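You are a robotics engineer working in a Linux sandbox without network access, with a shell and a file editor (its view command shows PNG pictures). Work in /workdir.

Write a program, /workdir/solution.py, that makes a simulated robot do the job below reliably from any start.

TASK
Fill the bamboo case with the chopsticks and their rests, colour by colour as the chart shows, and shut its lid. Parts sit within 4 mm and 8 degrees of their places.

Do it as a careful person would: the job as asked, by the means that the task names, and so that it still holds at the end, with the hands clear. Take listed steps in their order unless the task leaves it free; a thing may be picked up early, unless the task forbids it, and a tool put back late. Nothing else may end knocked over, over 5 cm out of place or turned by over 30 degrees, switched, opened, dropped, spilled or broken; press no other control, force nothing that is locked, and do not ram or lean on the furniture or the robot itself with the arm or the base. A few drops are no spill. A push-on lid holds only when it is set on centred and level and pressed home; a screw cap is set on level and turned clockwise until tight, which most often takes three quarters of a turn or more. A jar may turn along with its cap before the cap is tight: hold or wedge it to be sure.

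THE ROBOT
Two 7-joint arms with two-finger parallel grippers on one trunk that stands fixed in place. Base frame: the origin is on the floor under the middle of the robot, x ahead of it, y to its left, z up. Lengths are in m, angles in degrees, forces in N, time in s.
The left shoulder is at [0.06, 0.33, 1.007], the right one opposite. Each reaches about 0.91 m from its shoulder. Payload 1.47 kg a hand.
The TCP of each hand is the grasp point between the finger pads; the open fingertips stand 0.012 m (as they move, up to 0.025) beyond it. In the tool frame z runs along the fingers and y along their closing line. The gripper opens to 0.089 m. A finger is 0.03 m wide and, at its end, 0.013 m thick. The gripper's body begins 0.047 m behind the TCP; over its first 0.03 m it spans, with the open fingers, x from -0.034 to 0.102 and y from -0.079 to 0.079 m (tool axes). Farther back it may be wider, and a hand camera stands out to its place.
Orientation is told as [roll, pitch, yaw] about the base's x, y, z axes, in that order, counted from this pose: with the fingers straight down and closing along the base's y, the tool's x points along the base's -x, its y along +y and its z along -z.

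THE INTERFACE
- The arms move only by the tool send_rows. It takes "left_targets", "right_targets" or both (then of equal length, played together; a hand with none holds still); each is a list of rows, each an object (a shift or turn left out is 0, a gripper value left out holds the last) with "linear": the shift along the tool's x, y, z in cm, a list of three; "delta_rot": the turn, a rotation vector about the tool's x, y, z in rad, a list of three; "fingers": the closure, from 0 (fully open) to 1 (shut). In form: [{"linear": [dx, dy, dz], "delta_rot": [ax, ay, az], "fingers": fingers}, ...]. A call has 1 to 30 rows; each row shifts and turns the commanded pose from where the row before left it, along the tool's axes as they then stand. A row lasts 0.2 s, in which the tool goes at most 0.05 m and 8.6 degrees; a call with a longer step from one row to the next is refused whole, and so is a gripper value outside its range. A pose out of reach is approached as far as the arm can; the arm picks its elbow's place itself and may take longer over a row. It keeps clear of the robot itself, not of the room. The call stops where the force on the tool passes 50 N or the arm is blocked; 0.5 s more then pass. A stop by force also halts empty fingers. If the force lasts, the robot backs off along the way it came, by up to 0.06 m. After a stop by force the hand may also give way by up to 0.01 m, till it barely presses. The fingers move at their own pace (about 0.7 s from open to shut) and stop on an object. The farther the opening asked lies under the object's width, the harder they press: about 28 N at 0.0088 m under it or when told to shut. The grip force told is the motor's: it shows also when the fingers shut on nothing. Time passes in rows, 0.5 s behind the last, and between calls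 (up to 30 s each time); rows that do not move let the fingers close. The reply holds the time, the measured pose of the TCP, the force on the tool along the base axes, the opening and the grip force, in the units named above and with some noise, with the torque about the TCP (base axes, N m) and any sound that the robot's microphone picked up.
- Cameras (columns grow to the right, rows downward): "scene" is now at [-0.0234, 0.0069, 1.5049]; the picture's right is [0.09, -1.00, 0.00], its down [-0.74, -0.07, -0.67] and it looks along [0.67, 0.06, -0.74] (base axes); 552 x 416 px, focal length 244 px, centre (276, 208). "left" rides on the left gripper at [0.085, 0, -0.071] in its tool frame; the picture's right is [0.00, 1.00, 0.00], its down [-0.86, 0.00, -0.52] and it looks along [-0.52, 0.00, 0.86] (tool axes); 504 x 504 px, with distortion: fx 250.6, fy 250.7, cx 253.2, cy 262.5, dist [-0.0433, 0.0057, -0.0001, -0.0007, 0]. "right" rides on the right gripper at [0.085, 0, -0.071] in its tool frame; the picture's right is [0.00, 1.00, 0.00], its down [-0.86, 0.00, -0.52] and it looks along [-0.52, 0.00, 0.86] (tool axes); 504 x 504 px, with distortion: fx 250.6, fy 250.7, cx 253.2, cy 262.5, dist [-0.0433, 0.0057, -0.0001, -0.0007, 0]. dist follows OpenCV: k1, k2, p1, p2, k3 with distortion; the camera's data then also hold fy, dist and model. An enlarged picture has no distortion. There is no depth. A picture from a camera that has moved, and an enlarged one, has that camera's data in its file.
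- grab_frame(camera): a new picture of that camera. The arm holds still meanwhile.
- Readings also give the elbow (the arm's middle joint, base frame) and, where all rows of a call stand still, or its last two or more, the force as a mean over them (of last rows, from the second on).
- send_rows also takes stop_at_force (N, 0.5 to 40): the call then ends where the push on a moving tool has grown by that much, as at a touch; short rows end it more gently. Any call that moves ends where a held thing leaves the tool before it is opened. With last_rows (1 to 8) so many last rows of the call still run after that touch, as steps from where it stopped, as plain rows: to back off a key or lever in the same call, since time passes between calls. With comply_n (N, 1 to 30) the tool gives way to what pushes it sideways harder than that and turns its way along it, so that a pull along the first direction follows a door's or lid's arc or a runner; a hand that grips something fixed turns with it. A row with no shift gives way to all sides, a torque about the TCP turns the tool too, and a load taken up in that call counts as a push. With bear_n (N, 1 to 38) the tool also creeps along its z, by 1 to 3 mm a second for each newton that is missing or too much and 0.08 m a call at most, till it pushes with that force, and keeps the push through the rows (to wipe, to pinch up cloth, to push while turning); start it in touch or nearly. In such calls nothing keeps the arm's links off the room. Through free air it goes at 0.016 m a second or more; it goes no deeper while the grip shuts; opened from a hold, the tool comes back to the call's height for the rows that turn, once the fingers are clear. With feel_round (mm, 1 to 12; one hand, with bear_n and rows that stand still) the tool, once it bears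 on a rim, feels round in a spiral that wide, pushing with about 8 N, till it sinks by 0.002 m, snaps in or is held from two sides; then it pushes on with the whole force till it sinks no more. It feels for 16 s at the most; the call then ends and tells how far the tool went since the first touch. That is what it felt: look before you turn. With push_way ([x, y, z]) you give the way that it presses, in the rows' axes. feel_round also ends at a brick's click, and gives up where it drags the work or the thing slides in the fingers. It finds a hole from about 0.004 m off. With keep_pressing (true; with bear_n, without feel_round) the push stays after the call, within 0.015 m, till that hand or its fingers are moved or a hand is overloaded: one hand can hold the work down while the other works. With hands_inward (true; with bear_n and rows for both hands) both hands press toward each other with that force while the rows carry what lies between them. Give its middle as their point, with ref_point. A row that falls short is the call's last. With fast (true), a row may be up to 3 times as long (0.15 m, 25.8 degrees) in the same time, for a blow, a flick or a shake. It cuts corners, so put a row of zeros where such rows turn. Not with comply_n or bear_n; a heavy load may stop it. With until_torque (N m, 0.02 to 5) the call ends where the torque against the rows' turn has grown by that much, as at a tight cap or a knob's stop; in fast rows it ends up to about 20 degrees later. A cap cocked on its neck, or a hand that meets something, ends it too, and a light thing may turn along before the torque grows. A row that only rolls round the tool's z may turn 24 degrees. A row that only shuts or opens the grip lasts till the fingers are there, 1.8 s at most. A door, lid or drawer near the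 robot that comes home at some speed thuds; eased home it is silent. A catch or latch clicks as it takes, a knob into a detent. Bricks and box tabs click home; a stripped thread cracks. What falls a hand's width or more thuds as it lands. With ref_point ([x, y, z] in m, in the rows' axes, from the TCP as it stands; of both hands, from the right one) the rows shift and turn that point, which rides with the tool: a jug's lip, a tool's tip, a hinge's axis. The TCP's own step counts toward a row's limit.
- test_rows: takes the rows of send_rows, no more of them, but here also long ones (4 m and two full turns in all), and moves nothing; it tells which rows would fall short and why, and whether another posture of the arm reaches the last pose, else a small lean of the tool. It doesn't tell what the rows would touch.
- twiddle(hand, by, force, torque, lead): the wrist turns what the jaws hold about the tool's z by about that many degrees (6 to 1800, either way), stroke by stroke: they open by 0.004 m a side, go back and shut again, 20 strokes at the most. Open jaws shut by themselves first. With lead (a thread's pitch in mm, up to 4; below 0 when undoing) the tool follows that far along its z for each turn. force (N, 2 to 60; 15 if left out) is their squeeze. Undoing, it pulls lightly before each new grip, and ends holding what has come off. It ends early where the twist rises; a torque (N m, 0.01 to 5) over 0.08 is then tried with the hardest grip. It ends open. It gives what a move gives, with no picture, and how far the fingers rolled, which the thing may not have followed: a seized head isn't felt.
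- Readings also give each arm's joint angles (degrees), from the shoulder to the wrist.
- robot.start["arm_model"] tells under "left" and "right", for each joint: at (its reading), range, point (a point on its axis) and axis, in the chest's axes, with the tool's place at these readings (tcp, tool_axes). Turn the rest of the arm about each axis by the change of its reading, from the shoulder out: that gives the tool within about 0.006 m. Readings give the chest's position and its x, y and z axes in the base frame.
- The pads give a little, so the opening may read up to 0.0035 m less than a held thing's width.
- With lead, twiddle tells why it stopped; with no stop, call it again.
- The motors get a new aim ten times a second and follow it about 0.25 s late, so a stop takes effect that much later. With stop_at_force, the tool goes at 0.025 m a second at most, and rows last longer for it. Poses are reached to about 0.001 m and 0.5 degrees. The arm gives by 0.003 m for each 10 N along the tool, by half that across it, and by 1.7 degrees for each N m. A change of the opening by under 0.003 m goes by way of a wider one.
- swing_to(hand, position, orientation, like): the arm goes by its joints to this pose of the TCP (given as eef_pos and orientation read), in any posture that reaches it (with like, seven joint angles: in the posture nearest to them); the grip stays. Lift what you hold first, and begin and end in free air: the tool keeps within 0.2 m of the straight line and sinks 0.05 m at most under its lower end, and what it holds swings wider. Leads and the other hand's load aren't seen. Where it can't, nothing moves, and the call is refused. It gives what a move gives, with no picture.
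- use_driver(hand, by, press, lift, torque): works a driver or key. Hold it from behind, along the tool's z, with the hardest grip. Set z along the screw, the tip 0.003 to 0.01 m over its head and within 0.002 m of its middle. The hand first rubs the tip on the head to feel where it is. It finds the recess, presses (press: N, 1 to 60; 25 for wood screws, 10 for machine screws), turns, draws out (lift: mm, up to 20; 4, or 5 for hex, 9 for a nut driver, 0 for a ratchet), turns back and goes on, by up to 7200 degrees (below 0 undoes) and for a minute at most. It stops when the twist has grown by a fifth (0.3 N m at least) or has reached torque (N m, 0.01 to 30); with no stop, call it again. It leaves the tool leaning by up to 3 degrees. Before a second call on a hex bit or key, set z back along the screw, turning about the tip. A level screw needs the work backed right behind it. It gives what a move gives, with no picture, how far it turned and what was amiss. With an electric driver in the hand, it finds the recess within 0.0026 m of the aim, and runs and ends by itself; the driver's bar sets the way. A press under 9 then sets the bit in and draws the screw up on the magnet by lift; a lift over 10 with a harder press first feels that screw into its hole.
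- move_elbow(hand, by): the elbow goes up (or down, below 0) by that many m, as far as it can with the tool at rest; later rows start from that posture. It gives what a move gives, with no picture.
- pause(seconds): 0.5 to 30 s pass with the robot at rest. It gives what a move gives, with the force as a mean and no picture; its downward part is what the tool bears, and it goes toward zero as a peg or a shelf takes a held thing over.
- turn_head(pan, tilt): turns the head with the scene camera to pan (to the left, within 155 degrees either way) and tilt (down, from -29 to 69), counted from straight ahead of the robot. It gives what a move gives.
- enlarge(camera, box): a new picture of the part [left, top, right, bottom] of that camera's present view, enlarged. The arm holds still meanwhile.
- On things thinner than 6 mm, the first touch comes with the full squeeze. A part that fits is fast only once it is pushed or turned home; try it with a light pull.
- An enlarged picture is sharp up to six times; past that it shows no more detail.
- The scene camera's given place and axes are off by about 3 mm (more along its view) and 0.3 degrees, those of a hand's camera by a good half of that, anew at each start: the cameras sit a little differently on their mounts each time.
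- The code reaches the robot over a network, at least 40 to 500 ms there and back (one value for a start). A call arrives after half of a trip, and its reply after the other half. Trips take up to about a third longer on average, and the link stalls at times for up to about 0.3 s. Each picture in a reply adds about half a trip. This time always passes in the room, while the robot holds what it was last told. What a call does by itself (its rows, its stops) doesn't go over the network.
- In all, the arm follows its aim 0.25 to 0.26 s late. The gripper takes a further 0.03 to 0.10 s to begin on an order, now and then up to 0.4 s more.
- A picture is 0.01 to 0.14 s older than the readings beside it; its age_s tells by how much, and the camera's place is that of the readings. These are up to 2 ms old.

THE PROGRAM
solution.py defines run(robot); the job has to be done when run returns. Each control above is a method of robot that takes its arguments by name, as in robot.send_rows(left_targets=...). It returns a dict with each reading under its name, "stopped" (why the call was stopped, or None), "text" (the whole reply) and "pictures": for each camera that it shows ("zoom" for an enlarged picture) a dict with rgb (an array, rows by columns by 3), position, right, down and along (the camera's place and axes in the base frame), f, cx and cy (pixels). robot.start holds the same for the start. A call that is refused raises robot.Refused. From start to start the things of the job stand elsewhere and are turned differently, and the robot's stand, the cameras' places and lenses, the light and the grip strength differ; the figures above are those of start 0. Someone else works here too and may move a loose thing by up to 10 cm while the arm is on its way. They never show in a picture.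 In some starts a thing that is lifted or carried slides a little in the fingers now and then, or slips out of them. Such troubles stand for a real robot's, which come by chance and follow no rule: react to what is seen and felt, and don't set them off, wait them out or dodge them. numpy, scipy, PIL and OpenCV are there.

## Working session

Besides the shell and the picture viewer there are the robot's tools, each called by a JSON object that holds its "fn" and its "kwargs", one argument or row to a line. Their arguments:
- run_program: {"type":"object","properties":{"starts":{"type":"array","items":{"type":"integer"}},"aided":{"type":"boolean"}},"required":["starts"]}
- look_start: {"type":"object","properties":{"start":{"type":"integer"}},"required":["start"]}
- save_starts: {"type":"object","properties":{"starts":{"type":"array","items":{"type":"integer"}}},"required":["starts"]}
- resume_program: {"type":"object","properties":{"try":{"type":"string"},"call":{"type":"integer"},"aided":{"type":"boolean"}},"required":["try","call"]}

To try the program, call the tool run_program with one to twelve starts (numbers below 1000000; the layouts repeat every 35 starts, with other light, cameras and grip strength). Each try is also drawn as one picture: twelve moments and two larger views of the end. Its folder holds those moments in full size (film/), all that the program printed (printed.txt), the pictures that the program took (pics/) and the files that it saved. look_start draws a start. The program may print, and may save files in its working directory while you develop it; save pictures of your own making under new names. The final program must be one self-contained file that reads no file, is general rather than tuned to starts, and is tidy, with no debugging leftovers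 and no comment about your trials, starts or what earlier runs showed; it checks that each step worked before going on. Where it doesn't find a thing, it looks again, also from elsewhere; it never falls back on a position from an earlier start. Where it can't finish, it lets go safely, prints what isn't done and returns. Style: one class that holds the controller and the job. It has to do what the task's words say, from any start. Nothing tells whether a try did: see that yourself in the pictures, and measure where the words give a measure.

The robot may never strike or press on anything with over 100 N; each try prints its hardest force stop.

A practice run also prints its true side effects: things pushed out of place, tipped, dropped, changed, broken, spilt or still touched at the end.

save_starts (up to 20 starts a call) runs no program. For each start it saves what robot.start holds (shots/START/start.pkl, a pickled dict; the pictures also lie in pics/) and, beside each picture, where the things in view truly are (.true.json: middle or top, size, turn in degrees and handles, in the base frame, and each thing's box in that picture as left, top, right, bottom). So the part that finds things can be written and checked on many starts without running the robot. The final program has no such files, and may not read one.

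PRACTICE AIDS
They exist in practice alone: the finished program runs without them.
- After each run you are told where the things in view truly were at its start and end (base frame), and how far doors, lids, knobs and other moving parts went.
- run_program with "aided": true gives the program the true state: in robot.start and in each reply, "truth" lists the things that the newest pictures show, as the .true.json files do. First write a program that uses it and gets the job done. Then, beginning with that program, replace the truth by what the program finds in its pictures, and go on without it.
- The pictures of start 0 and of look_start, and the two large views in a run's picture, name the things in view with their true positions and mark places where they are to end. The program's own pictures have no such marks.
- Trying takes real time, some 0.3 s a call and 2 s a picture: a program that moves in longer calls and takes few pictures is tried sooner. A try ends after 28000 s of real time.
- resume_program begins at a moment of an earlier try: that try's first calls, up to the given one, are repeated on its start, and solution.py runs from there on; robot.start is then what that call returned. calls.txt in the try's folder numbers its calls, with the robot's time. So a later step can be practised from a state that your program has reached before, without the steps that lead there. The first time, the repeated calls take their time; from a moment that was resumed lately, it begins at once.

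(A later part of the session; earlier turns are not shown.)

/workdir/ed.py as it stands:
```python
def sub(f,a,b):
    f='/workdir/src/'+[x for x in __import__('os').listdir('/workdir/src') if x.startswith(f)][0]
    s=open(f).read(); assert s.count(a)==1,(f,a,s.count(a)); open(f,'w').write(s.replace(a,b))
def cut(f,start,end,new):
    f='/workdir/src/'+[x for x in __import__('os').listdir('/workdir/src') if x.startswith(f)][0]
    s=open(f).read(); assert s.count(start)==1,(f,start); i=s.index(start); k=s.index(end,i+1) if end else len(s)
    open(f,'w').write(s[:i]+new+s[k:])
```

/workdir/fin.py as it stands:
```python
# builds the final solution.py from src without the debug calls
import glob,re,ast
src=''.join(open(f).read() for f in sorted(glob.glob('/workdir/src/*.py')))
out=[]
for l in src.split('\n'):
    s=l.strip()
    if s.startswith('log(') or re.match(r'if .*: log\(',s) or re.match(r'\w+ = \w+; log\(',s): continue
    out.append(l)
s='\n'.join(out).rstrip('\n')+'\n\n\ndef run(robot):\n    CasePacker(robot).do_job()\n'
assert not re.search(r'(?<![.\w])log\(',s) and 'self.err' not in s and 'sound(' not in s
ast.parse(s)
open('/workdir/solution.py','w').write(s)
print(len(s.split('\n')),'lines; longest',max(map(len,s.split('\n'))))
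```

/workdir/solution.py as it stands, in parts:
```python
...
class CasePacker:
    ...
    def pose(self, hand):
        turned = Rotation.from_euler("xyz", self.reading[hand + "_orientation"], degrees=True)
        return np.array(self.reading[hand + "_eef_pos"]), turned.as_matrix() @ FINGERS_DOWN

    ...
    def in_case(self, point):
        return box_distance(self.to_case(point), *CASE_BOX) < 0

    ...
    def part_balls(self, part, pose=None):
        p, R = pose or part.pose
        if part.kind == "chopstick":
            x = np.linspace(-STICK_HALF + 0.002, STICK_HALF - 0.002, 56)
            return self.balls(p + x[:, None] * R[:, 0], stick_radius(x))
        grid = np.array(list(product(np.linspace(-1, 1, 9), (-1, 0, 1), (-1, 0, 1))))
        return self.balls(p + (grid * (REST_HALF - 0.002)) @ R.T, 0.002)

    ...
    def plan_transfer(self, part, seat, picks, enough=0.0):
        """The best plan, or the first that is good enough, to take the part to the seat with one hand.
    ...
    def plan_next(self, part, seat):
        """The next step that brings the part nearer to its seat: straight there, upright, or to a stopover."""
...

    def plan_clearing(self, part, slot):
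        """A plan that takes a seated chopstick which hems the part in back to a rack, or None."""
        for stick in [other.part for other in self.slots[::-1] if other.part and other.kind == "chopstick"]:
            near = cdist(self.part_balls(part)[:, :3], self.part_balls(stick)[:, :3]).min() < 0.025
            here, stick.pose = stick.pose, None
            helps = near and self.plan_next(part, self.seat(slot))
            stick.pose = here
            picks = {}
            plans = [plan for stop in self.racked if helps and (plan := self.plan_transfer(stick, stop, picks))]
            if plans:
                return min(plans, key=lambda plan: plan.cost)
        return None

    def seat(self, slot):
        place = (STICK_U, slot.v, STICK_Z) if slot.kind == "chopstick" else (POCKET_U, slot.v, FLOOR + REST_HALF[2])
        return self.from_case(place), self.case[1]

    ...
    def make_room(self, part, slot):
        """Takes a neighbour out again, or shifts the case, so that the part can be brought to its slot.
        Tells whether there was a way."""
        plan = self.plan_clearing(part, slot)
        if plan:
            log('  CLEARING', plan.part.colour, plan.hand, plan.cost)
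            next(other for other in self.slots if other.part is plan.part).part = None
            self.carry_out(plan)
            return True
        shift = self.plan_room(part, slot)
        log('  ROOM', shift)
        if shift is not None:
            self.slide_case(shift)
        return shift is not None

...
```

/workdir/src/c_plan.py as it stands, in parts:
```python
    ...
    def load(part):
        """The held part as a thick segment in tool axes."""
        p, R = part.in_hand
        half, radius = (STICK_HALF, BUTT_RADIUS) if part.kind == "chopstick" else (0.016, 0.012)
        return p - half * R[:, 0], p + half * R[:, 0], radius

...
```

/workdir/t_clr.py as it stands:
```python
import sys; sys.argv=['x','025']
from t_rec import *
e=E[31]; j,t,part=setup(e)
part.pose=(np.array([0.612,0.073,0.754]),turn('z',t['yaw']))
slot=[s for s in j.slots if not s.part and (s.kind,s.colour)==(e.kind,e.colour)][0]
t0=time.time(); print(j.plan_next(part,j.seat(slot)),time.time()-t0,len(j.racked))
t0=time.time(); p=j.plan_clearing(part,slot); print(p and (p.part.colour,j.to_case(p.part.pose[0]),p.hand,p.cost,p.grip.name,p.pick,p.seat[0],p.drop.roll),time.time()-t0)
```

```bash
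cd /workdir && python - <<'EOF'
from ed import *
cut('c','''    def plan_clearing(self, part, slot):''','''    def seat(self, slot):''','''    def plan_clearing(self, part, slot):
        """A plan that takes a chopstick which hems the part in out of the case and back to a rack, or None."""
        for stick in self.parts:
            if stick is part or stick.kind != "chopstick" or not stick.pose or not self.in_case(stick.pose[0]):
                continue
            near = cdist(self.part_balls(part)[:, :3], self.part_balls(stick)[:, :3]).min() < 0.025
            here, stick.pose = stick.pose, None
            helps = near and self.plan_next(part, self.seat(slot))
            stick.pose, picks = here, {}
            plans = [plan for stop in self.racked if helps and (plan := self.plan_transfer(stick, stop, picks))]
            if plans:
                return min(plans, key=lambda plan: plan.cost)
        return None

''')
sub('h','''            next(other for other in self.slots if other.part is plan.part).part = None
''','''            for other in self.slots:
                other.part = None if other.part is plan.part else other.part
''')
EOF
python t_clr.py && python fin.py && python -c "import solution" && grep -n "traceback\|time\.\|T0\|print(" solution.py; cp -r src src_027; md5sum solution.py
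```

```text
None 1.2486088275909424 6
('green', array([ 0.03, -0.01,  0.02]), 'right', np.float64(7.099724004779469), (0, 0.025), namespace(roll=34, opening=0.012566666666666667, cost=np.float64(6.488612893668359)), array([ 0.7 , -0.18,  0.76]), 0) 3.5214147567749023
1879 lines; longest 120
1864:                print("Done: the case is packed and its lid is shut.")
1873:        print("Not done: %s. %d of %d parts are packed and the lid isn't shut."
e6b61e35cda5f4f2a868c7fe3bf6ea33  solution.py
```

{"fn": "run_program", "kwargs": {
  "starts": [2003,2004,2005,2006,2007,2008,2009,2010,2011,2012,2013,2014],
  "aided": false
}}

```text
start 2003: the program ran to its end; ended at 1203 s after 797 calls; force stops 0; side effects: none; picture: runs/027_start2003/film.png
truly, at the start (base frame, m): bamboo case middle [0.72, 0.15, 0.753], turned -19.0 degrees; red chopstick rest middle [0.595, -0.116, 0.748], turned 127.0 degrees; red chopstick middle [0.75, 0.433, 0.758], turned 0.0 degrees; red chopstick middle [0.75, -0.135, 0.758], turned -180.0 degrees; yellow chopstick rest middle [0.596, 0.509, 0.748], turned -34.0 degrees; yellow chopstick middle [0.75, 0.377, 0.758], turned 0.0 degrees; yellow chopstick middle [0.75, -0.191, 0.758], turned -180.0 degrees; green chopstick rest middle [0.601, -0.188, 0.748], turned 55.0 degrees; green chopstick middle [0.75, 0.461, 0.758], turned 0.0 degrees; green chopstick middle [0.75, -0.163, 0.758], turned -180.0 degrees; blue chopstick rest middle [0.569, 0.36, 0.748], turned -100.0 degrees; blue chopstick middle [0.75, 0.349, 0.758], turned 0.0 degrees; blue chopstick middle [0.75, -0.107, 0.758], turned -180.0 degrees; black chopstick rest middle [0.533, -0.167, 0.748], turned 162.0 degrees; black chopstick middle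 [0.75, 0.405, 0.758], turned 0.0 degrees; black chopstick middle [0.75, -0.079, 0.758], turned -180.0 degrees
truly, at the end (base frame, m): bamboo case middle [0.709, 0.117, 0.753], turned -19.0 degrees; red chopstick rest middle [0.623, 0.228, 0.753], turned 161.0 degrees; red chopstick middle [0.763, 0.171, 0.758], turned -19.0 degrees; red chopstick middle [0.768, 0.186, 0.758], turned -19.0 degrees; yellow chopstick rest middle [0.611, 0.192, 0.753], turned 161.0 degrees; yellow chopstick middle [0.752, 0.135, 0.758], turned -19.0 degrees; yellow chopstick middle [0.756, 0.149, 0.758], turned -19.0 degrees; green chopstick rest middle [0.599, 0.154, 0.753], turned 162.0 degrees; green chopstick middle [0.74, 0.099, 0.758], turned -19.0 degrees; green chopstick middle [0.744, 0.114, 0.758], turned -19.0 degrees; blue chopstick rest middle [0.586, 0.119, 0.753], turned 161.0 degrees; blue chopstick middle [0.727, 0.063, 0.758], turned -19.0 degrees; blue chopstick middle [0.731, 0.078, 0.758], turned -19.0 degrees; black chopstick rest middle [0.574, 0.083, 0.753], turned 161.0 degrees; black chopstick middle [0.718, 0.041, 0.758], turned -19.0 degrees; black chopstick middle [0.714, 0.026, 0.758], turned -19.0 degrees
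Done: the case is packed and its lid is shut.

start 2004: the program ran to its end; ended at 770 s after 533 calls; force stops 0; side effects: none; picture: runs/027_start2004/film.png
truly, at the start (base frame, m): bamboo case middle [0.597, 0.258, 0.753], turned -95.0 degrees; red chopstick rest middle [0.503, 0.044, 0.748], turned 90.0 degrees; red chopstick middle [0.65, 0.533, 0.758], turned 0.0 degrees; red chopstick middle [0.65, -0.035, 0.758], turned 180.0 degrees; yellow chopstick rest middle [0.499, 0.481, 0.748], turned -87.0 degrees; yellow chopstick middle [0.65, 0.477, 0.758], turned 0.0 degrees; yellow chopstick middle [0.65, -0.091, 0.758], turned 180.0 degrees; green chopstick rest middle [0.427, -0.099, 0.748], turned 17.0 degrees; green chopstick middle [0.65, 0.561, 0.758], turned 0.0 degrees; green chopstick middle [0.65, -0.063, 0.758], turned 180.0 degrees; blue chopstick rest middle [0.429, 0.552, 0.748], turned 94.0 degrees; blue chopstick middle [0.65, 0.449, 0.758], turned 0.0 degrees; blue chopstick middle [0.65, -0.007, 0.758], turned 180.0 degrees; black chopstick rest middle [0.483, -0.052, 0.748], turned 28.0 degrees; black chopstick middle [0.65, 0.505, 0.758], turned 0.0 degrees; black chopstick middle [0.65, 0.021, 0.758], turned 180.0 degrees
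truly, at the end (base frame, m): bamboo case middle [0.598, 0.257, 0.753], turned -95.0 degrees; red chopstick rest middle [0.685, 0.366, 0.753], turned -94.0 degrees; red chopstick middle [0.663, 0.217, 0.758], turned -95.0 degrees; red chopstick middle [0.679, 0.215, 0.758], turned -95.0 degrees; yellow chopstick rest middle [0.645, 0.369, 0.753], turned -95.0 degrees; yellow chopstick middle [0.625, 0.22, 0.758], turned -95.0 degrees; yellow chopstick middle [0.641, 0.219, 0.758], turned -96.0 degrees; green chopstick rest middle [0.607, 0.373, 0.753], turned -95.0 degrees; green chopstick middle [0.587, 0.225, 0.758], turned -95.0 degrees; green chopstick middle [0.603, 0.222, 0.758], turned -95.0 degrees; blue chopstick rest middle [0.57, 0.376, 0.753], turned 85.0 degrees; blue chopstick middle [0.565, 0.225, 0.758], turned -95.0 degrees; blue chopstick middle [0.55, 0.228, 0.758], turned -95.0 degrees; black chopstick rest middle [0.532, 0.38, 0.753], turned 85.0 degrees; black chopstick middle [0.51, 0.231, 0.758], turned -95.0 degrees; black chopstick middle [0.527, 0.229, 0.758], turned -95.0 degrees
Done: the case is packed and its lid is shut.

start 2005: the program ran to its end; ended at 1176 s after 731 calls; force stops 0; side effects: none; picture: runs/027_start2005/film.png
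truly, at the start (base frame, m): bamboo case middle [0.639, 0.069, 0.753], turned -92.0 degrees; red chopstick rest middle [0.485, -0.041, 0.748], turned 86.0 degrees; red chopstick middle [0.7, 0.383, 0.758], turned 0.0 degrees; red chopstick middle [0.7, -0.185, 0.758], turned 180.0 degrees; yellow chopstick rest middle [0.499, 0.379, 0.748], turned -26.0 degrees; yellow chopstick middle [0.7, 0.327, 0.758], turned 0.0 degrees; yellow chopstick middle [0.7, -0.241, 0.758], turned 180.0 degrees; green chopstick rest middle [0.538, -0.259, 0.748], turned 22.0 degrees; green chopstick middle [0.7, 0.411, 0.758], turned 0.0 degrees; green chopstick middle [0.7, -0.213, 0.758], turned 180.0 degrees; blue chopstick rest middle [0.544, 0.288, 0.748], turned 71.0 degrees; blue chopstick middle [0.7, 0.299, 0.758], turned 0.0 degrees; blue chopstick middle [0.7, -0.157, 0.758], turned 180.0 degrees; black chopstick rest middle [0.523, -0.198, 0.748], turned 12.0 degrees; black chopstick middle [0.7, 0.355, 0.758], turned 0.0 degrees; black chopstick middle [0.7, -0.129, 0.758], turned 180.0 degrees
truly, at the end (base frame, m): bamboo case middle [0.639, 0.068, 0.753], turned -92.0 degrees; red chopstick rest middle [0.719, 0.182, 0.753], turned 88.0 degrees; red chopstick middle [0.723, 0.034, 0.758], turned -92.0 degrees; red chopstick middle [0.707, 0.034, 0.758], turned -92.0 degrees; yellow chopstick rest middle [0.68, 0.185, 0.753], turned -92.0 degrees; yellow chopstick middle [0.669, 0.033, 0.758], turned -92.0 degrees; yellow chopstick middle [0.684, 0.034, 0.758], turned -92.0 degrees; green chopstick rest middle [0.642, 0.185, 0.753], turned -91.0 degrees; green chopstick middle [0.63, 0.035, 0.758], turned -92.0 degrees; green chopstick middle [0.646, 0.034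, 0.758], turned -92.0 degrees; blue chopstick rest middle [0.604, 0.187, 0.753], turned -92.0 degrees; blue chopstick middle [0.609, 0.037, 0.758], turned -92.0 degrees; blue chopstick middle [0.593, 0.037, 0.758], turned -92.0 degrees; black chopstick rest middle [0.566, 0.187, 0.753], turned -92.0 degrees; black chopstick middle [0.569, 0.036, 0.758], turned -92.0 degrees; black chopstick middle [0.553, 0.037, 0.758], turned -92.0 degrees
Done: the case is packed and its lid is shut.

start 2006: the program ran to its end; ended at 788 s after 537 calls; force stops 0; side effects: none; picture: runs/027_start2006/film.png
truly, at the start (base frame, m): bamboo case middle [0.585, 0.038, 0.753], turned -75.0 degrees; red chopstick rest middle [0.489, -0.17, 0.748], turned 25.0 degrees; red chopstick middle [0.65, 0.333, 0.758], turned 0.0 degrees; red chopstick middle [0.65, -0.235, 0.758], turned -180.0 degrees; yellow chopstick rest middle [0.451, 0.404, 0.748], turned 35.0 degrees; yellow chopstick middle [0.65, 0.277, 0.758], turned 0.0 degrees; yellow chopstick middle [0.65, -0.291, 0.758], turned -180.0 degrees; green chopstick rest middle [0.478, -0.319, 0.748], turned -9.0 degrees; green chopstick middle [0.65, 0.361, 0.758], turned 0.0 degrees; green chopstick middle [0.65, -0.263, 0.758], turned -180.0 degrees; blue chopstick rest middle [0.466, 0.292, 0.748], turned -167.0 degrees; blue chopstick middle [0.65, 0.249, 0.758], turned 0.0 degrees; blue chopstick middle [0.65, -0.207, 0.758], turned -180.0 degrees; black chopstick rest middle [0.462, -0.241, 0.748], turned -98.0 degrees; black chopstick middle [0.65, 0.305, 0.758], turned 0.0 degrees; black chopstick middle [0.65, -0.179, 0.758], turned -180.0 degrees
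truly, at the end (base frame, m): bamboo case middle [0.587, 0.037, 0.753], turned -75.0 degrees; red chopstick rest middle [0.63, 0.17, 0.753], turned 105.0 degrees; red chopstick middle [0.661, 0.024, 0.758], turned -75.0 degrees; red chopstick middle [0.676, 0.028, 0.758], turned -74.0 degrees; yellow chopstick rest middle [0.593, 0.161, 0.753], turned -75.0 degrees; yellow chopstick middle [0.64, 0.017, 0.758], turned -75.0 degrees; yellow chopstick middle [0.626, 0.013, 0.758], turned -75.0 degrees; green chopstick rest middle [0.556, 0.15, 0.753], turned -74.0 degrees; green chopstick middle [0.588, 0.005, 0.758], turned -75.0 degrees; green chopstick middle [0.603, 0.008, 0.758], turned -75.0 degrees; blue chopstick rest middle [0.521, 0.14, 0.753], turned -75.0 degrees; blue chopstick middle [0.567, -0.002, 0.758], turned -75.0 degrees; blue chopstick middle [0.552, -0.006, 0.758], turned -75.0 degrees; black chopstick rest middle [0.483, 0.131, 0.753], turned 105.0 degrees; black chopstick middle [0.529, -0.012, 0.758], turned -75.0 degrees; black chopstick middle [0.514, -0.017, 0.758], turned -75.0 degrees
Done: the case is packed and its lid is shut.

start 2007: the program ran to its end; ended at 881 s after 559 calls; force stops 0; side effects: none; picture: runs/027_start2007/film.png
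truly, at the start (base frame, m): bamboo case middle [0.598, 0.167, 0.753], turned -86.0 degrees; red chopstick rest middle [0.551, -0.062, 0.748], turned 115.0 degrees; red chopstick middle [0.7, 0.433, 0.758], turned 0.0 degrees; red chopstick middle [0.7, -0.135, 0.758], turned 180.0 degrees; yellow chopstick rest middle [0.499, 0.472, 0.748], turned 97.0 degrees; yellow chopstick middle [0.7, 0.377, 0.758], turned 0.0 degrees; yellow chopstick middle [0.7, -0.191, 0.758], turned 180.0 degrees; green chopstick rest middle [0.496, -0.203, 0.748], turned 0.0 degrees; green chopstick middle [0.7, 0.461, 0.758], turned 0.0 degrees; green chopstick middle [0.7, -0.163, 0.758], turned 180.0 degrees; blue chopstick rest middle [0.506, 0.403, 0.748], turned 6.0 degrees; blue chopstick middle [0.7, 0.349, 0.758], turned 0.0 degrees; blue chopstick middle [0.7, -0.107, 0.758], turned 180.0 degrees; black chopstick rest middle [0.5, -0.122, 0.748], turned -162.0 degrees; black chopstick middle [0.7, 0.405, 0.758], turned 0.0 degrees; black chopstick middle [0.7, -0.079, 0.758], turned 180.0 degrees
truly, at the end (base frame, m): bamboo case middle [0.598, 0.166, 0.753], turned -86.0 degrees; red chopstick rest middle [0.665, 0.288, 0.753], turned -85.0 degrees; red chopstick middle [0.669, 0.137, 0.758], turned -86.0 degrees; red chopstick middle [0.684, 0.138, 0.758], turned -86.0 degrees; yellow chopstick rest middle [0.626, 0.286, 0.753], turned 94.0 degrees; yellow chopstick middle [0.647, 0.135, 0.758], turned -86.0 degrees; yellow chopstick middle [0.631, 0.134, 0.758], turned -86.0 degrees; green chopstick rest middle [0.588, 0.284, 0.753], turned -86.0 degrees; green chopstick middle [0.593, 0.132, 0.758], turned -86.0 degrees; green chopstick middle [0.609, 0.132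, 0.758], turned -86.0 degrees; blue chopstick rest middle [0.551, 0.279, 0.753], turned -86.0 degrees; blue chopstick middle [0.57, 0.129, 0.758], turned -86.0 degrees; blue chopstick middle [0.555, 0.13, 0.758], turned -86.0 degrees; black chopstick rest middle [0.514, 0.278, 0.753], turned -86.0 degrees; black chopstick middle [0.532, 0.127, 0.758], turned -86.0 degrees; black chopstick middle [0.516, 0.125, 0.758], turned -86.0 degrees
Done: the case is packed and its lid is shut.

start 2008: the program ran to its end; ended at 936 s after 540 calls; force stops 0; side effects: none; picture: runs/027_start2008/film.png
truly, at the start (base frame, m): bamboo case middle [0.59, 0.062, 0.753], turned -86.0 degrees; red chopstick rest middle [0.436, -0.176, 0.748], turned 88.0 degrees; red chopstick middle [0.65, 0.333, 0.758], turned 0.0 degrees; red chopstick middle [0.65, -0.235, 0.758], turned -180.0 degrees; yellow chopstick rest middle [0.498, 0.318, 0.748], turned -116.0 degrees; yellow chopstick middle [0.65, 0.277, 0.758], turned 0.0 degrees; yellow chopstick middle [0.65, -0.291, 0.758], turned -180.0 degrees; green chopstick rest middle [0.474, -0.314, 0.748], turned 131.0 degrees; green chopstick middle [0.65, 0.361, 0.758], turned 0.0 degrees; green chopstick middle [0.65, -0.263, 0.758], turned -180.0 degrees; blue chopstick rest middle [0.425, 0.255, 0.748], turned -154.0 degrees; blue chopstick middle [0.65, 0.249, 0.758], turned 0.0 degrees; blue chopstick middle [0.65, -0.207, 0.758], turned -180.0 degrees; black chopstick rest middle [0.487, -0.208, 0.748], turned 137.0 degrees; black chopstick middle [0.65, 0.305, 0.758], turned 0.0 degrees; black chopstick middle [0.65, -0.179, 0.758], turned -180.0 degrees
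truly, at the end (base frame, m): bamboo case middle [0.59, 0.061, 0.753], turned -86.0 degrees; red chopstick rest middle [0.656, 0.182, 0.753], turned -86.0 degrees; red chopstick middle [0.675, 0.032, 0.758], turned -86.0 degrees; red chopstick middle [0.661, 0.032, 0.758], turned -86.0 degrees; yellow chopstick rest middle [0.619, 0.179, 0.753], turned 94.0 degrees; yellow chopstick middle [0.637, 0.029, 0.758], turned -86.0 degrees; yellow chopstick middle [0.623, 0.029, 0.758], turned -86.0 degrees; green chopstick rest middle [0.581, 0.178, 0.753], turned 94.0 degrees; green chopstick middle [0.6, 0.028, 0.758], turned -86.0 degrees; green chopstick middle [0.585, 0.027, 0.758], turned -86.0 degrees; blue chopstick rest middle [0.543, 0.173, 0.753], turned 94.0 degrees; blue chopstick middle [0.562, 0.024, 0.758], turned -86.0 degrees; blue chopstick middle [0.547, 0.025, 0.758], turned -86.0 degrees; black chopstick rest middle [0.505, 0.171, 0.753], turned -86.0 degrees; black chopstick middle [0.508, 0.02, 0.758], turned -86.0 degrees; black chopstick middle [0.524, 0.023, 0.758], turned -86.0 degrees
Done: the case is packed and its lid is shut.

start 2009: the program ran to its end; ended at 755 s after 506 calls; force stops 0; side effects: none; picture: runs/027_start2009/film.png
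truly, at the start (base frame, m): bamboo case middle [0.532, 0.247, 0.753], turned -90.0 degrees; red chopstick rest middle [0.423, 0.021, 0.748], turned -31.0 degrees; red chopstick middle [0.6, 0.533, 0.758], turned 0.0 degrees; red chopstick middle [0.6, -0.035, 0.758], turned 180.0 degrees; yellow chopstick rest middle [0.398, 0.517, 0.748], turned -89.0 degrees; yellow chopstick middle [0.6, 0.477, 0.758], turned 0.0 degrees; yellow chopstick middle [0.6, -0.091, 0.758], turned 180.0 degrees; green chopstick rest middle [0.366, -0.119, 0.748], turned -4.0 degrees; green chopstick middle [0.6, 0.561, 0.758], turned 0.0 degrees; green chopstick middle [0.6, -0.063, 0.758], turned 180.0 degrees; blue chopstick rest middle [0.395, 0.452, 0.748], turned -119.0 degrees; blue chopstick middle [0.6, 0.449, 0.758], turned 0.0 degrees; blue chopstick middle [0.6, -0.007, 0.758], turned 180.0 degrees; black chopstick rest middle [0.415, -0.052, 0.748], turned 112.0 degrees; black chopstick middle [0.6, 0.505, 0.758], turned 0.0 degrees; black chopstick middle [0.6, 0.021, 0.758], turned 180.0 degrees
truly, at the end (base frame, m): bamboo case middle [0.533, 0.247, 0.753], turned -90.0 degrees; red chopstick rest middle [0.608, 0.364, 0.753], turned 91.0 degrees; red chopstick middle [0.618, 0.215, 0.758], turned -89.0 degrees; red chopstick middle [0.601, 0.214, 0.758], turned -90.0 degrees; yellow chopstick rest middle [0.57, 0.364, 0.753], turned -90.0 degrees; yellow chopstick middle [0.564, 0.214, 0.758], turned -89.0 degrees; yellow chopstick middle [0.579, 0.214, 0.758], turned -90.0 degrees; green chopstick rest middle [0.532, 0.365, 0.753], turned -90.0 degrees; green chopstick middle [0.525, 0.214, 0.758], turned -90.0 degrees; green chopstick middle [0.542, 0.214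, 0.758], turned -89.0 degrees; blue chopstick rest middle [0.494, 0.364, 0.753], turned 91.0 degrees; blue chopstick middle [0.503, 0.214, 0.758], turned -90.0 degrees; blue chopstick middle [0.487, 0.213, 0.758], turned -90.0 degrees; black chopstick rest middle [0.456, 0.364, 0.753], turned -90.0 degrees; black chopstick middle [0.448, 0.213, 0.758], turned -90.0 degrees; black chopstick middle [0.466, 0.213, 0.758], turned -89.0 degrees
Done: the case is packed and its lid is shut.

start 2010: the program ran to its end; ended at 792 s after 520 calls; force stops 0; side effects: none; picture: runs/027_start2010/film.png
truly, at the start (base frame, m): bamboo case middle [0.596, 0.157, 0.753], turned -89.0 degrees; red chopstick rest middle [0.486, -0.038, 0.748], turned -176.0 degrees; red chopstick middle [0.65, 0.483, 0.758], turned 0.0 degrees; red chopstick middle [0.65, -0.085, 0.758], turned 180.0 degrees; yellow chopstick rest middle [0.462, 0.522, 0.748], turned -161.0 degrees; yellow chopstick middle [0.65, 0.427, 0.758], turned 0.0 degrees; yellow chopstick middle [0.65, -0.141, 0.758], turned 180.0 degrees; green chopstick rest middle [0.45, -0.138, 0.748], turned 44.0 degrees; green chopstick middle [0.65, 0.511, 0.758], turned 0.0 degrees; green chopstick middle [0.65, -0.113, 0.758], turned 180.0 degrees; blue chopstick rest middle [0.444, 0.385, 0.748], turned 147.0 degrees; blue chopstick middle [0.65, 0.399, 0.758], turned 0.0 degrees; blue chopstick middle [0.65, -0.057, 0.758], turned 180.0 degrees; black chopstick rest middle [0.423, -0.057, 0.748], turned 14.0 degrees; black chopstick middle [0.65, 0.455, 0.758], turned 0.0 degrees; black chopstick middle [0.65, -0.029, 0.758], turned 180.0 degrees
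truly, at the end (base frame, m): bamboo case middle [0.597, 0.156, 0.753], turned -89.0 degrees; red chopstick rest middle [0.671, 0.275, 0.753], turned 91.0 degrees; red chopstick middle [0.682, 0.123, 0.758], turned -89.0 degrees; red chopstick middle [0.665, 0.123, 0.758], turned -89.0 degrees; yellow chopstick rest middle [0.632, 0.273, 0.753], turned -89.0 degrees; yellow chopstick middle [0.628, 0.123, 0.758], turned -89.0 degrees; yellow chopstick middle [0.644, 0.123, 0.758], turned -89.0 degrees; green chopstick rest middle [0.594, 0.272, 0.753], turned 91.0 degrees; green chopstick middle [0.59, 0.121, 0.758], turned -89.0 degrees; green chopstick middle [0.607, 0.121, 0.758], turned -89.0 degrees; blue chopstick rest middle [0.557, 0.271, 0.753], turned 91.0 degrees; blue chopstick middle [0.568, 0.121, 0.758], turned -89.0 degrees; blue chopstick middle [0.553, 0.121, 0.758], turned -89.0 degrees; black chopstick rest middle [0.519, 0.272, 0.753], turned -88.0 degrees; black chopstick middle [0.529, 0.12, 0.758], turned -89.0 degrees; black chopstick middle [0.513, 0.12, 0.758], turned -89.0 degrees
Done: the case is packed and its lid is shut.

start 2011: the program ran to its end; ended at 870 s after 551 calls; force stops 0; side effects: none; picture: runs/027_start2011/film.png
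truly, at the start (base frame, m): bamboo case middle [0.556, 0.088, 0.753], turned -68.0 degrees; red chopstick rest middle [0.439, -0.169, 0.748], turned 127.0 degrees; red chopstick middle [0.6, 0.383, 0.758], turned 0.0 degrees; red chopstick middle [0.6, -0.185, 0.758], turned 180.0 degrees; yellow chopstick rest middle [0.419, 0.458, 0.748], turned -154.0 degrees; yellow chopstick middle [0.6, 0.327, 0.758], turned 0.0 degrees; yellow chopstick middle [0.6, -0.241, 0.758], turned 180.0 degrees; green chopstick rest middle [0.416, -0.251, 0.748], turned 87.0 degrees; green chopstick middle [0.6, 0.411, 0.758], turned 0.0 degrees; green chopstick middle [0.6, -0.213, 0.758], turned 180.0 degrees; blue chopstick rest middle [0.444, 0.318, 0.748], turned 93.0 degrees; blue chopstick middle [0.6, 0.299, 0.758], turned 0.0 degrees; blue chopstick middle [0.6, -0.157, 0.758], turned 180.0 degrees; black chopstick rest middle [0.378, -0.158, 0.748], turned -88.0 degrees; black chopstick middle [0.6, 0.355, 0.758], turned 0.0 degrees; black chopstick middle [0.6, -0.129, 0.758], turned 180.0 degrees
truly, at the end (base frame, m): bamboo case middle [0.558, 0.088, 0.753], turned -68.0 degrees; red chopstick rest middle [0.585, 0.225, 0.753], turned 112.0 degrees; red chopstick middle [0.633, 0.081, 0.758], turned -68.0 degrees; red chopstick middle [0.648, 0.088, 0.758], turned -68.0 degrees; yellow chopstick rest middle [0.549, 0.211, 0.753], turned 112.0 degrees; yellow chopstick middle [0.613, 0.074, 0.758], turned -68.0 degrees; yellow chopstick middle [0.599, 0.067, 0.758], turned -68.0 degrees; green chopstick rest middle [0.514, 0.197, 0.753], turned 113.0 degrees; green chopstick middle [0.564, 0.054, 0.758], turned -68.0 degrees; green chopstick middle [0.578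, 0.061, 0.758], turned -68.0 degrees; blue chopstick rest middle [0.48, 0.183, 0.753], turned 112.0 degrees; blue chopstick middle [0.542, 0.046, 0.758], turned -68.0 degrees; blue chopstick middle [0.528, 0.04, 0.758], turned -68.0 degrees; black chopstick rest middle [0.443, 0.169, 0.753], turned -68.0 degrees; black chopstick middle [0.492, 0.026, 0.758], turned -68.0 degrees; black chopstick middle [0.507, 0.031, 0.758], turned -68.0 degrees
Done: the case is packed and its lid is shut.

start 2012: the program ran to its end; ended at 1595 s after 816 calls; force stops 0; side effects: none; picture: runs/027_start2012/film.png
truly, at the start (base frame, m): bamboo case middle [0.588, 0.199, 0.753], turned -99.0 degrees; red chopstick rest middle [0.482, -0.013, 0.748], turned 119.0 degrees; red chopstick middle [0.65, 0.483, 0.758], turned 0.0 degrees; red chopstick middle [0.65, -0.085, 0.758], turned -180.0 degrees; yellow chopstick rest middle [0.498, 0.542, 0.748], turned 88.0 degrees; yellow chopstick middle [0.65, 0.427, 0.758], turned 0.0 degrees; yellow chopstick middle [0.65, -0.141, 0.758], turned -180.0 degrees; green chopstick rest middle [0.448, -0.144, 0.748], turned 162.0 degrees; green chopstick middle [0.65, 0.511, 0.758], turned 0.0 degrees; green chopstick middle [0.65, -0.113, 0.758], turned -180.0 degrees; blue chopstick rest middle [0.473, 0.455, 0.748], turned -102.0 degrees; blue chopstick middle [0.65, 0.399, 0.758], turned 0.0 degrees; blue chopstick middle [0.65, -0.057, 0.758], turned -180.0 degrees; black chopstick rest middle [0.427, 0.034, 0.748], turned 78.0 degrees; black chopstick middle [0.65, 0.455, 0.758], turned 0.0 degrees; black chopstick middle [0.65, -0.029, 0.758], turned -180.0 degrees
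truly, at the end (base frame, m): bamboo case middle [0.587, 0.199, 0.753], turned -99.0 degrees; red chopstick rest middle [0.54, 0.078, 0.753], turned 160.0 degrees; red chopstick middle [0.664, 0.152, 0.758], turned -98.0 degrees; red chopstick middle [0.65, 0.154, 0.758], turned -99.0 degrees; yellow chopstick rest middle [0.643, 0.309, 0.753], turned 81.0 degrees; yellow chopstick middle [0.612, 0.16, 0.758], turned -99.0 degrees; yellow chopstick middle [0.628, 0.158, 0.758], turned -99.0 degrees; green chopstick rest middle [0.604, 0.314, 0.753], turned -99.0 degrees; green chopstick middle [0.65, 0.511, 0.758], turned 0.0 degrees; green chopstick middle [0.59, 0.163, 0.758], turned -99.0 degrees; blue chopstick rest middle [0.567, 0.32, 0.753], turned 81.0 degrees; blue chopstick middle [0.65, 0.399, 0.758], turned 0.0 degrees; blue chopstick middle [0.65, -0.057, 0.758], turned -180.0 degrees; black chopstick rest middle [0.53, 0.326, 0.753], turned 81.0 degrees; black chopstick middle [0.514, 0.175, 0.758], turned -99.0 degrees; black chopstick middle [0.499, 0.177, 0.758], turned -99.0 degrees
Not done: not in its place: red rest, green chopstick, blue chopstick, blue chopstick. 11 of 15 parts are packed and the lid isn't shut.

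start 2013: the program ran to its end; ended at 1053 s after 592 calls; force stops 0; side effects: none; picture: runs/027_start2013/film.png
truly, at the start (base frame, m): bamboo case middle [0.522, 0.051, 0.753], turned -92.0 degrees; red chopstick rest middle [0.511, -0.193, 0.748], turned 89.0 degrees; red chopstick middle [0.65, 0.333, 0.758], turned 0.0 degrees; red chopstick middle [0.65, -0.235, 0.758], turned 180.0 degrees; yellow chopstick rest middle [0.437, 0.418, 0.748], turned -107.0 degrees; yellow chopstick middle [0.65, 0.277, 0.758], turned 0.0 degrees; yellow chopstick middle [0.65, -0.291, 0.758], turned 180.0 degrees; green chopstick rest middle [0.469, -0.297, 0.748], turned 115.0 degrees; green chopstick middle [0.65, 0.361, 0.758], turned 0.0 degrees; green chopstick middle [0.65, -0.263, 0.758], turned 180.0 degrees; blue chopstick rest middle [0.49, 0.302, 0.748], turned -102.0 degrees; blue chopstick middle [0.65, 0.249, 0.758], turned 0.0 degrees; blue chopstick middle [0.65, -0.207, 0.758], turned 180.0 degrees; black chopstick rest middle [0.433, -0.206, 0.748], turned -135.0 degrees; black chopstick middle [0.65, 0.305, 0.758], turned 0.0 degrees; black chopstick middle [0.65, -0.179, 0.758], turned 180.0 degrees
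truly, at the end (base frame, m): bamboo case middle [0.523, 0.05, 0.753], turned -91.0 degrees; red chopstick rest middle [0.602, 0.166, 0.753], turned 89.0 degrees; red chopstick middle [0.605, 0.014, 0.758], turned -91.0 degrees; red chopstick middle [0.59, 0.015, 0.758], turned -91.0 degrees; yellow chopstick rest middle [0.563, 0.167, 0.753], turned 89.0 degrees; yellow chopstick middle [0.552, 0.015, 0.758], turned -92.0 degrees; yellow chopstick middle [0.567, 0.014, 0.758], turned -91.0 degrees; green chopstick rest middle [0.524, 0.166, 0.753], turned 88.0 degrees; green chopstick middle [0.514, 0.016, 0.758], turned -91.0 degrees; green chopstick middle [0.53, 0.015, 0.758], turned -91.0 degrees; blue chopstick rest middle [0.487, 0.167, 0.753], turned 89.0 degrees; blue chopstick middle [0.492, 0.016, 0.758], turned -91.0 degrees; blue chopstick middle [0.477, 0.018, 0.758], turned -91.0 degrees; black chopstick rest middle [0.448, 0.17, 0.753], turned -91.0 degrees; black chopstick middle [0.454, 0.017, 0.758], turned -91.0 degrees; black chopstick middle [0.439, 0.017, 0.758], turned -91.0 degrees
Done: the case is packed and its lid is shut.

start 2014: the program ran to its end; ended at 2652 s after 1395 calls; force stops 1, the hardest at 54 N; side effects: none; picture: runs/027_start2014/film.png
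truly, at the start (base frame, m): bamboo case middle [0.545, 0.247, 0.753], turned -171.0 degrees; red chopstick rest middle [0.397, 0.007, 0.748], turned -30.0 degrees; red chopstick middle [0.6, 0.533, 0.758], turned 0.0 degrees; red chopstick middle [0.6, -0.035, 0.758], turned 180.0 degrees; yellow chopstick rest middle [0.428, 0.598, 0.748], turned -91.0 degrees; yellow chopstick middle [0.6, 0.477, 0.758], turned 0.0 degrees; yellow chopstick middle [0.6, -0.091, 0.758], turned 180.0 degrees; green chopstick rest middle [0.415, -0.106, 0.748], turned -161.0 degrees; green chopstick middle [0.6, 0.561, 0.758], turned 0.0 degrees; green chopstick middle [0.6, -0.063, 0.758], turned 180.0 degrees; blue chopstick rest middle [0.424, 0.507, 0.748], turned -127.0 degrees; blue chopstick middle [0.6, 0.449, 0.758], turned 0.0 degrees; blue chopstick middle [0.6, -0.007, 0.758], turned 180.0 degrees; black chopstick rest middle [0.407, -0.04, 0.748], turned -12.0 degrees; black chopstick middle [0.6, 0.505, 0.758], turned 0.0 degrees; black chopstick middle [0.6, 0.021, 0.758], turned 180.0 degrees
truly, at the end (base frame, m): bamboo case middle [0.545, 0.246, 0.753], turned -171.0 degrees; red chopstick rest middle [0.674, 0.19, 0.753], turned 10.0 degrees; red chopstick middle [0.525, 0.158, 0.758], turned -171.0 degrees; red chopstick middle [0.523, 0.172, 0.758], turned -171.0 degrees; yellow chopstick rest middle [0.667, 0.229, 0.753], turned -171.0 degrees; yellow chopstick middle [0.519, 0.196, 0.758], turned -171.0 degrees; yellow chopstick middle [0.517, 0.21, 0.758], turned -171.0 degrees; green chopstick rest middle [0.66, 0.265, 0.753], turned -170.0 degrees; green chopstick middle [0.513, 0.233, 0.758], turned -171.0 degrees; green chopstick middle [0.51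, 0.247, 0.758], turned -171.0 degrees; blue chopstick rest middle [0.654, 0.302, 0.753], turned -170.0 degrees; blue chopstick middle [0.507, 0.27, 0.758], turned -170.0 degrees; blue chopstick middle [0.504, 0.286, 0.758], turned -171.0 degrees; black chopstick rest middle [0.647, 0.339, 0.753], turned 10.0 degrees; black chopstick middle [0.5, 0.308, 0.758], turned -171.0 degrees; black chopstick middle [0.5, 0.323, 0.758], turned -170.0 degrees
Done: the case is packed and its lid is shut.
```

```bash
cd /workdir && cat ends.py && python ends.py 027 && ls runs/027_start2012 && head -5 runs/027_start2012/calls.txt && grep -n -i "left the\|stopped\|thud\|force" runs/027_start2012/calls.txt | head -20
```

```text
import sys,glob,cv2,numpy as np
o=[]
for d in sorted(glob.glob(f'runs/{sys.argv[1]}_start*')):
    im=cv2.imread(sorted(glob.glob(d+'/film/*.png'))[-1]); h,w=im.shape[:2]
    im=cv2.resize(im[int(h*.2):int(h*.7),int(w*.25):int(w*.8)],(400,272),interpolation=cv2.INTER_CUBIC); cv2.putText(im,d.split('start')[1],(4,16),0,0.6,(0,255,255),2); o.append(im)
while len(o)%4: o.append(o[0]*0)
cv2.imwrite('m.png',np.vstack([np.hstack(o[i:i+4]) for i in range(0,len(o),4)]))
calls.txt
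film
film.png
pics
printed.txt
solution.py
1 6.2 s send_rows
2 12.7 s send_rows
3 14.4 s move_elbow
4 14.9 s grab_frame
5 22.4 s grab_frame
```

View /workdir/m.png

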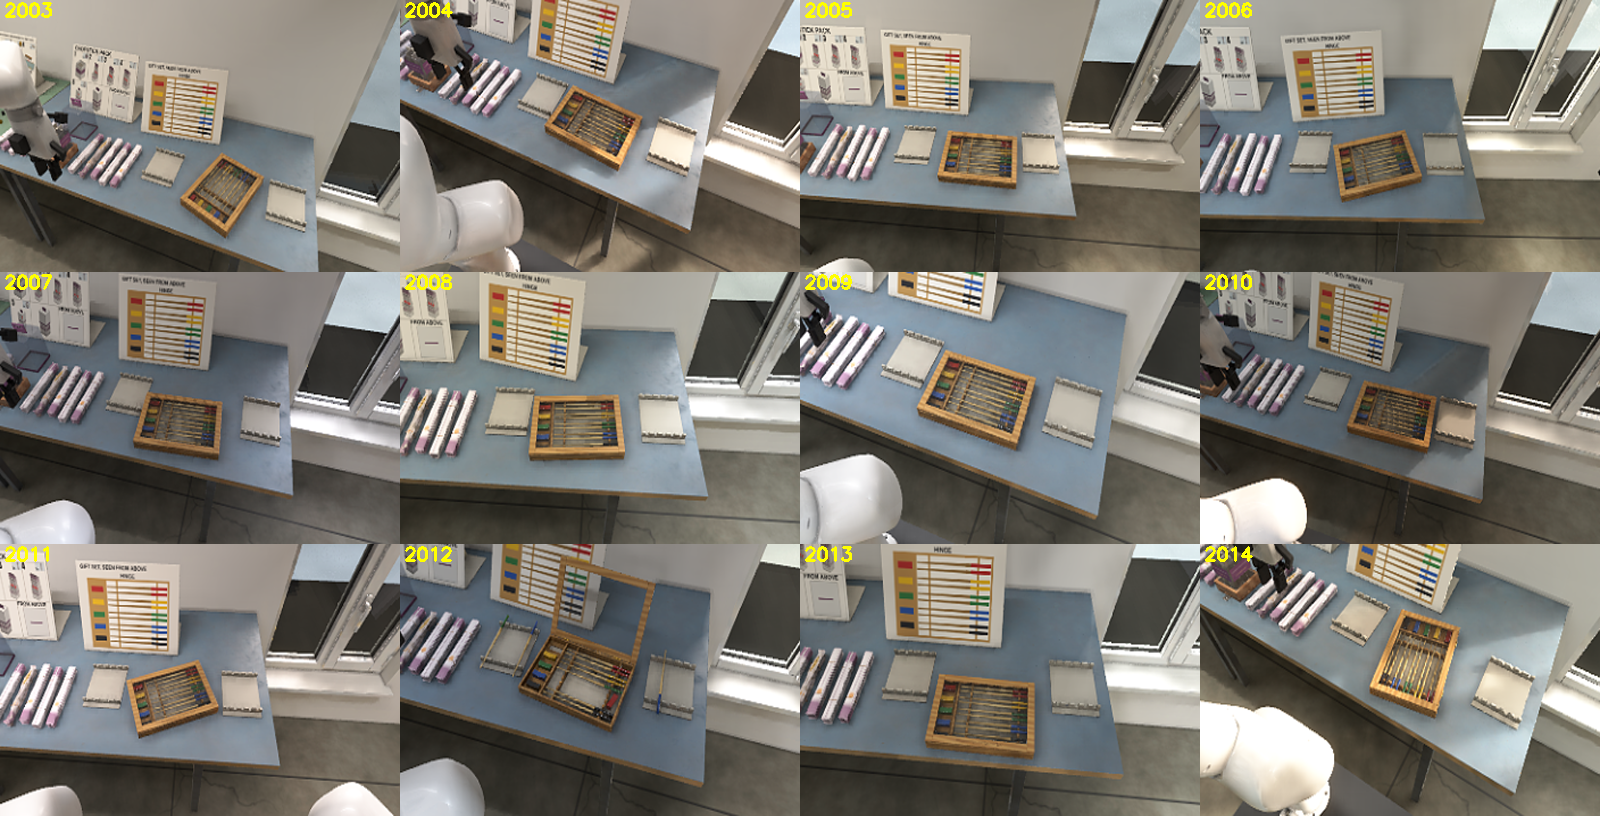

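```bash
cd /workdir && cat runs/027_start2014/printed.txt; awk '{print $4}' runs/027_start2014/calls.txt | sort | uniq -c; grep -n "enlarge" runs/027_start2014/calls.txt | awk '{print $2}' | awk 'NR==1||$1-p>30{printf "%s ",$1} {p=$1}'; echo; for s in 2003 2005 2012 2013; do grep -n "enlarge" runs/027_start$s/calls.txt | awk '{print $2}' | awk 'NR==1||$1-p>30{printf "%s ",$1} {p=$1}'; echo; done; awk 'length($0)>40' runs/027_start2014/calls.txt | head
```

```text
Done: the case is packed and its lid is shut.
     12 enlarge
    255 grab_frame
      2 move_elbow
    744 send_rows
     66 swing_to
    316 test_rows
23.9 750.9 2651.2 
22.9 764.2 1201.9 
19.4 417.1 1174.6 
23.3 726.2 867.5 1349.9 
20.5 1051.5 
```

View /workdir/runs/027_start2014/film.png

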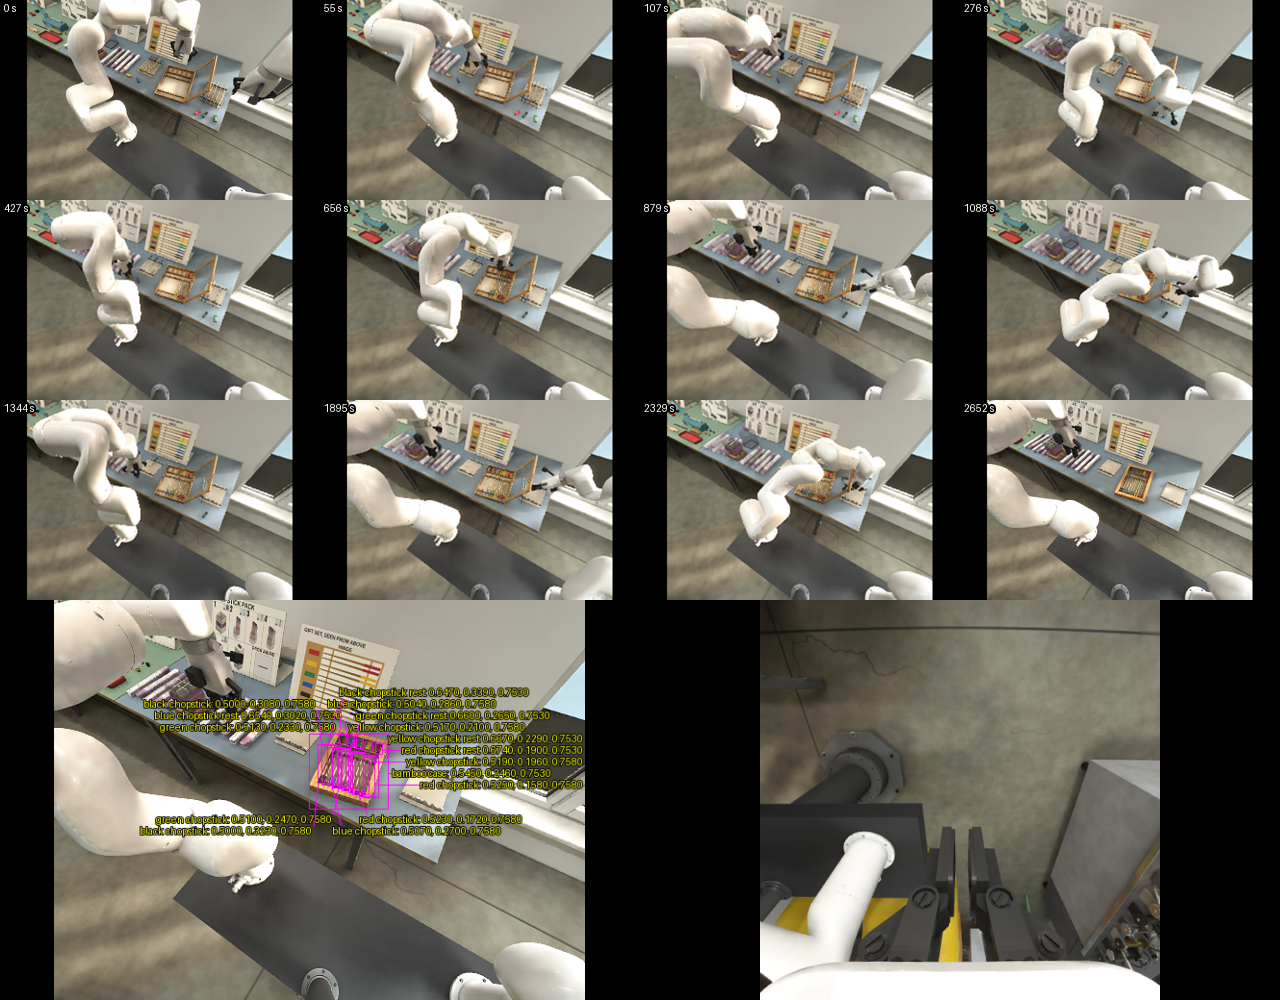

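```bash
cd /workdir && cat > trail.py <<'EOF'
import sys,glob,json,numpy as np
run=sys.argv[1]; a,b=map(float,sys.argv[2:4])
C={int(l.split()[0]):(float(l.split()[1]),l.split()[3]) for l in open(f'runs/{run}/calls.txt')}
out=[];last=0
for f in sorted(glob.glob(f'runs/{run}/pics/*_[lr]*.json'),key=lambda f:int(f.split('/')[-1].split('_')[0])):
    n=int(f.split('/')[-1].split('_')[0]); d=json.load(open(f))
    if n and a<=C.get(n,(0,))[0]<=b:
        p=np.array(d['position']); al=np.array(d['along'])
        sw=sum(C[k][1]=='swing_to' for k in range(last+1,n)); 
        out.append('%s%d@%d%s(%d,%d,%d)'%('|'*sw,n,C[n][0],f.split('_')[-1][0],*(100*p)))
    last=n
print(' '.join(out))
EOF
python trail.py 027_start2014 0 3000
```

```text
Traceback (most recent call last):
  File "/workdir/trail.py", line 9, in <module>
    sw=sum(C[k][1]=='swing_to' for k in range(last+1,n));
  File "/workdir/trail.py", line 9, in <genexpr>
    sw=sum(C[k][1]=='swing_to' for k in range(last+1,n));
           ~^^^
KeyError: 1396
```

```bash
cd /workdir && ls runs/027_start2014/pics | sort -n | tail -3; ls runs/027_start2014/pics | sort -n | grep -c png; ls runs/027_start2014/pics | sort -n | grep png | head -20 | tr '\n' ' '; grep -n "grab_frame\|enlarge" runs/027_start2014/calls.txt | head -20 | cut -d: -f2 | tr '\n' ';'
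```

```text
1461_zoom.png
1462_zoom.json
1462_zoom.png
270
000_left.png 000_right.png 000_scene.png 007_scene.png 008_scene.png 009_zoom.png 010_zoom.png 011_zoom.png 012_zoom.png 019_left.png 022_left.png 026_left.png 030_left.png 041_right.png 044_right.png 048_right.png 051_right.png 055_right.png 059_right.png 068_left.png 5 15.1 s grab_frame;6 23.4 s grab_frame;7 23.9 s enlarge;8 24.2 s enlarge;9 24.6 s enlarge;10 25.0 s enlarge;15 38.7 s grab_frame;18 42.3 s grab_frame;21 47.9 s grab_frame;24 54.9 s grab_frame;32 73.7 s grab_frame;35 77.5 s grab_frame;38 81.9 s grab_frame;41 85.9 s grab_frame;44 92.0 s grab_frame;47 93.9 s grab_frame;54 107.4 s grab_frame;57 109.3 s grab_frame;63 149.8 s grab_frame;66 151.7 s grab_frame;
```

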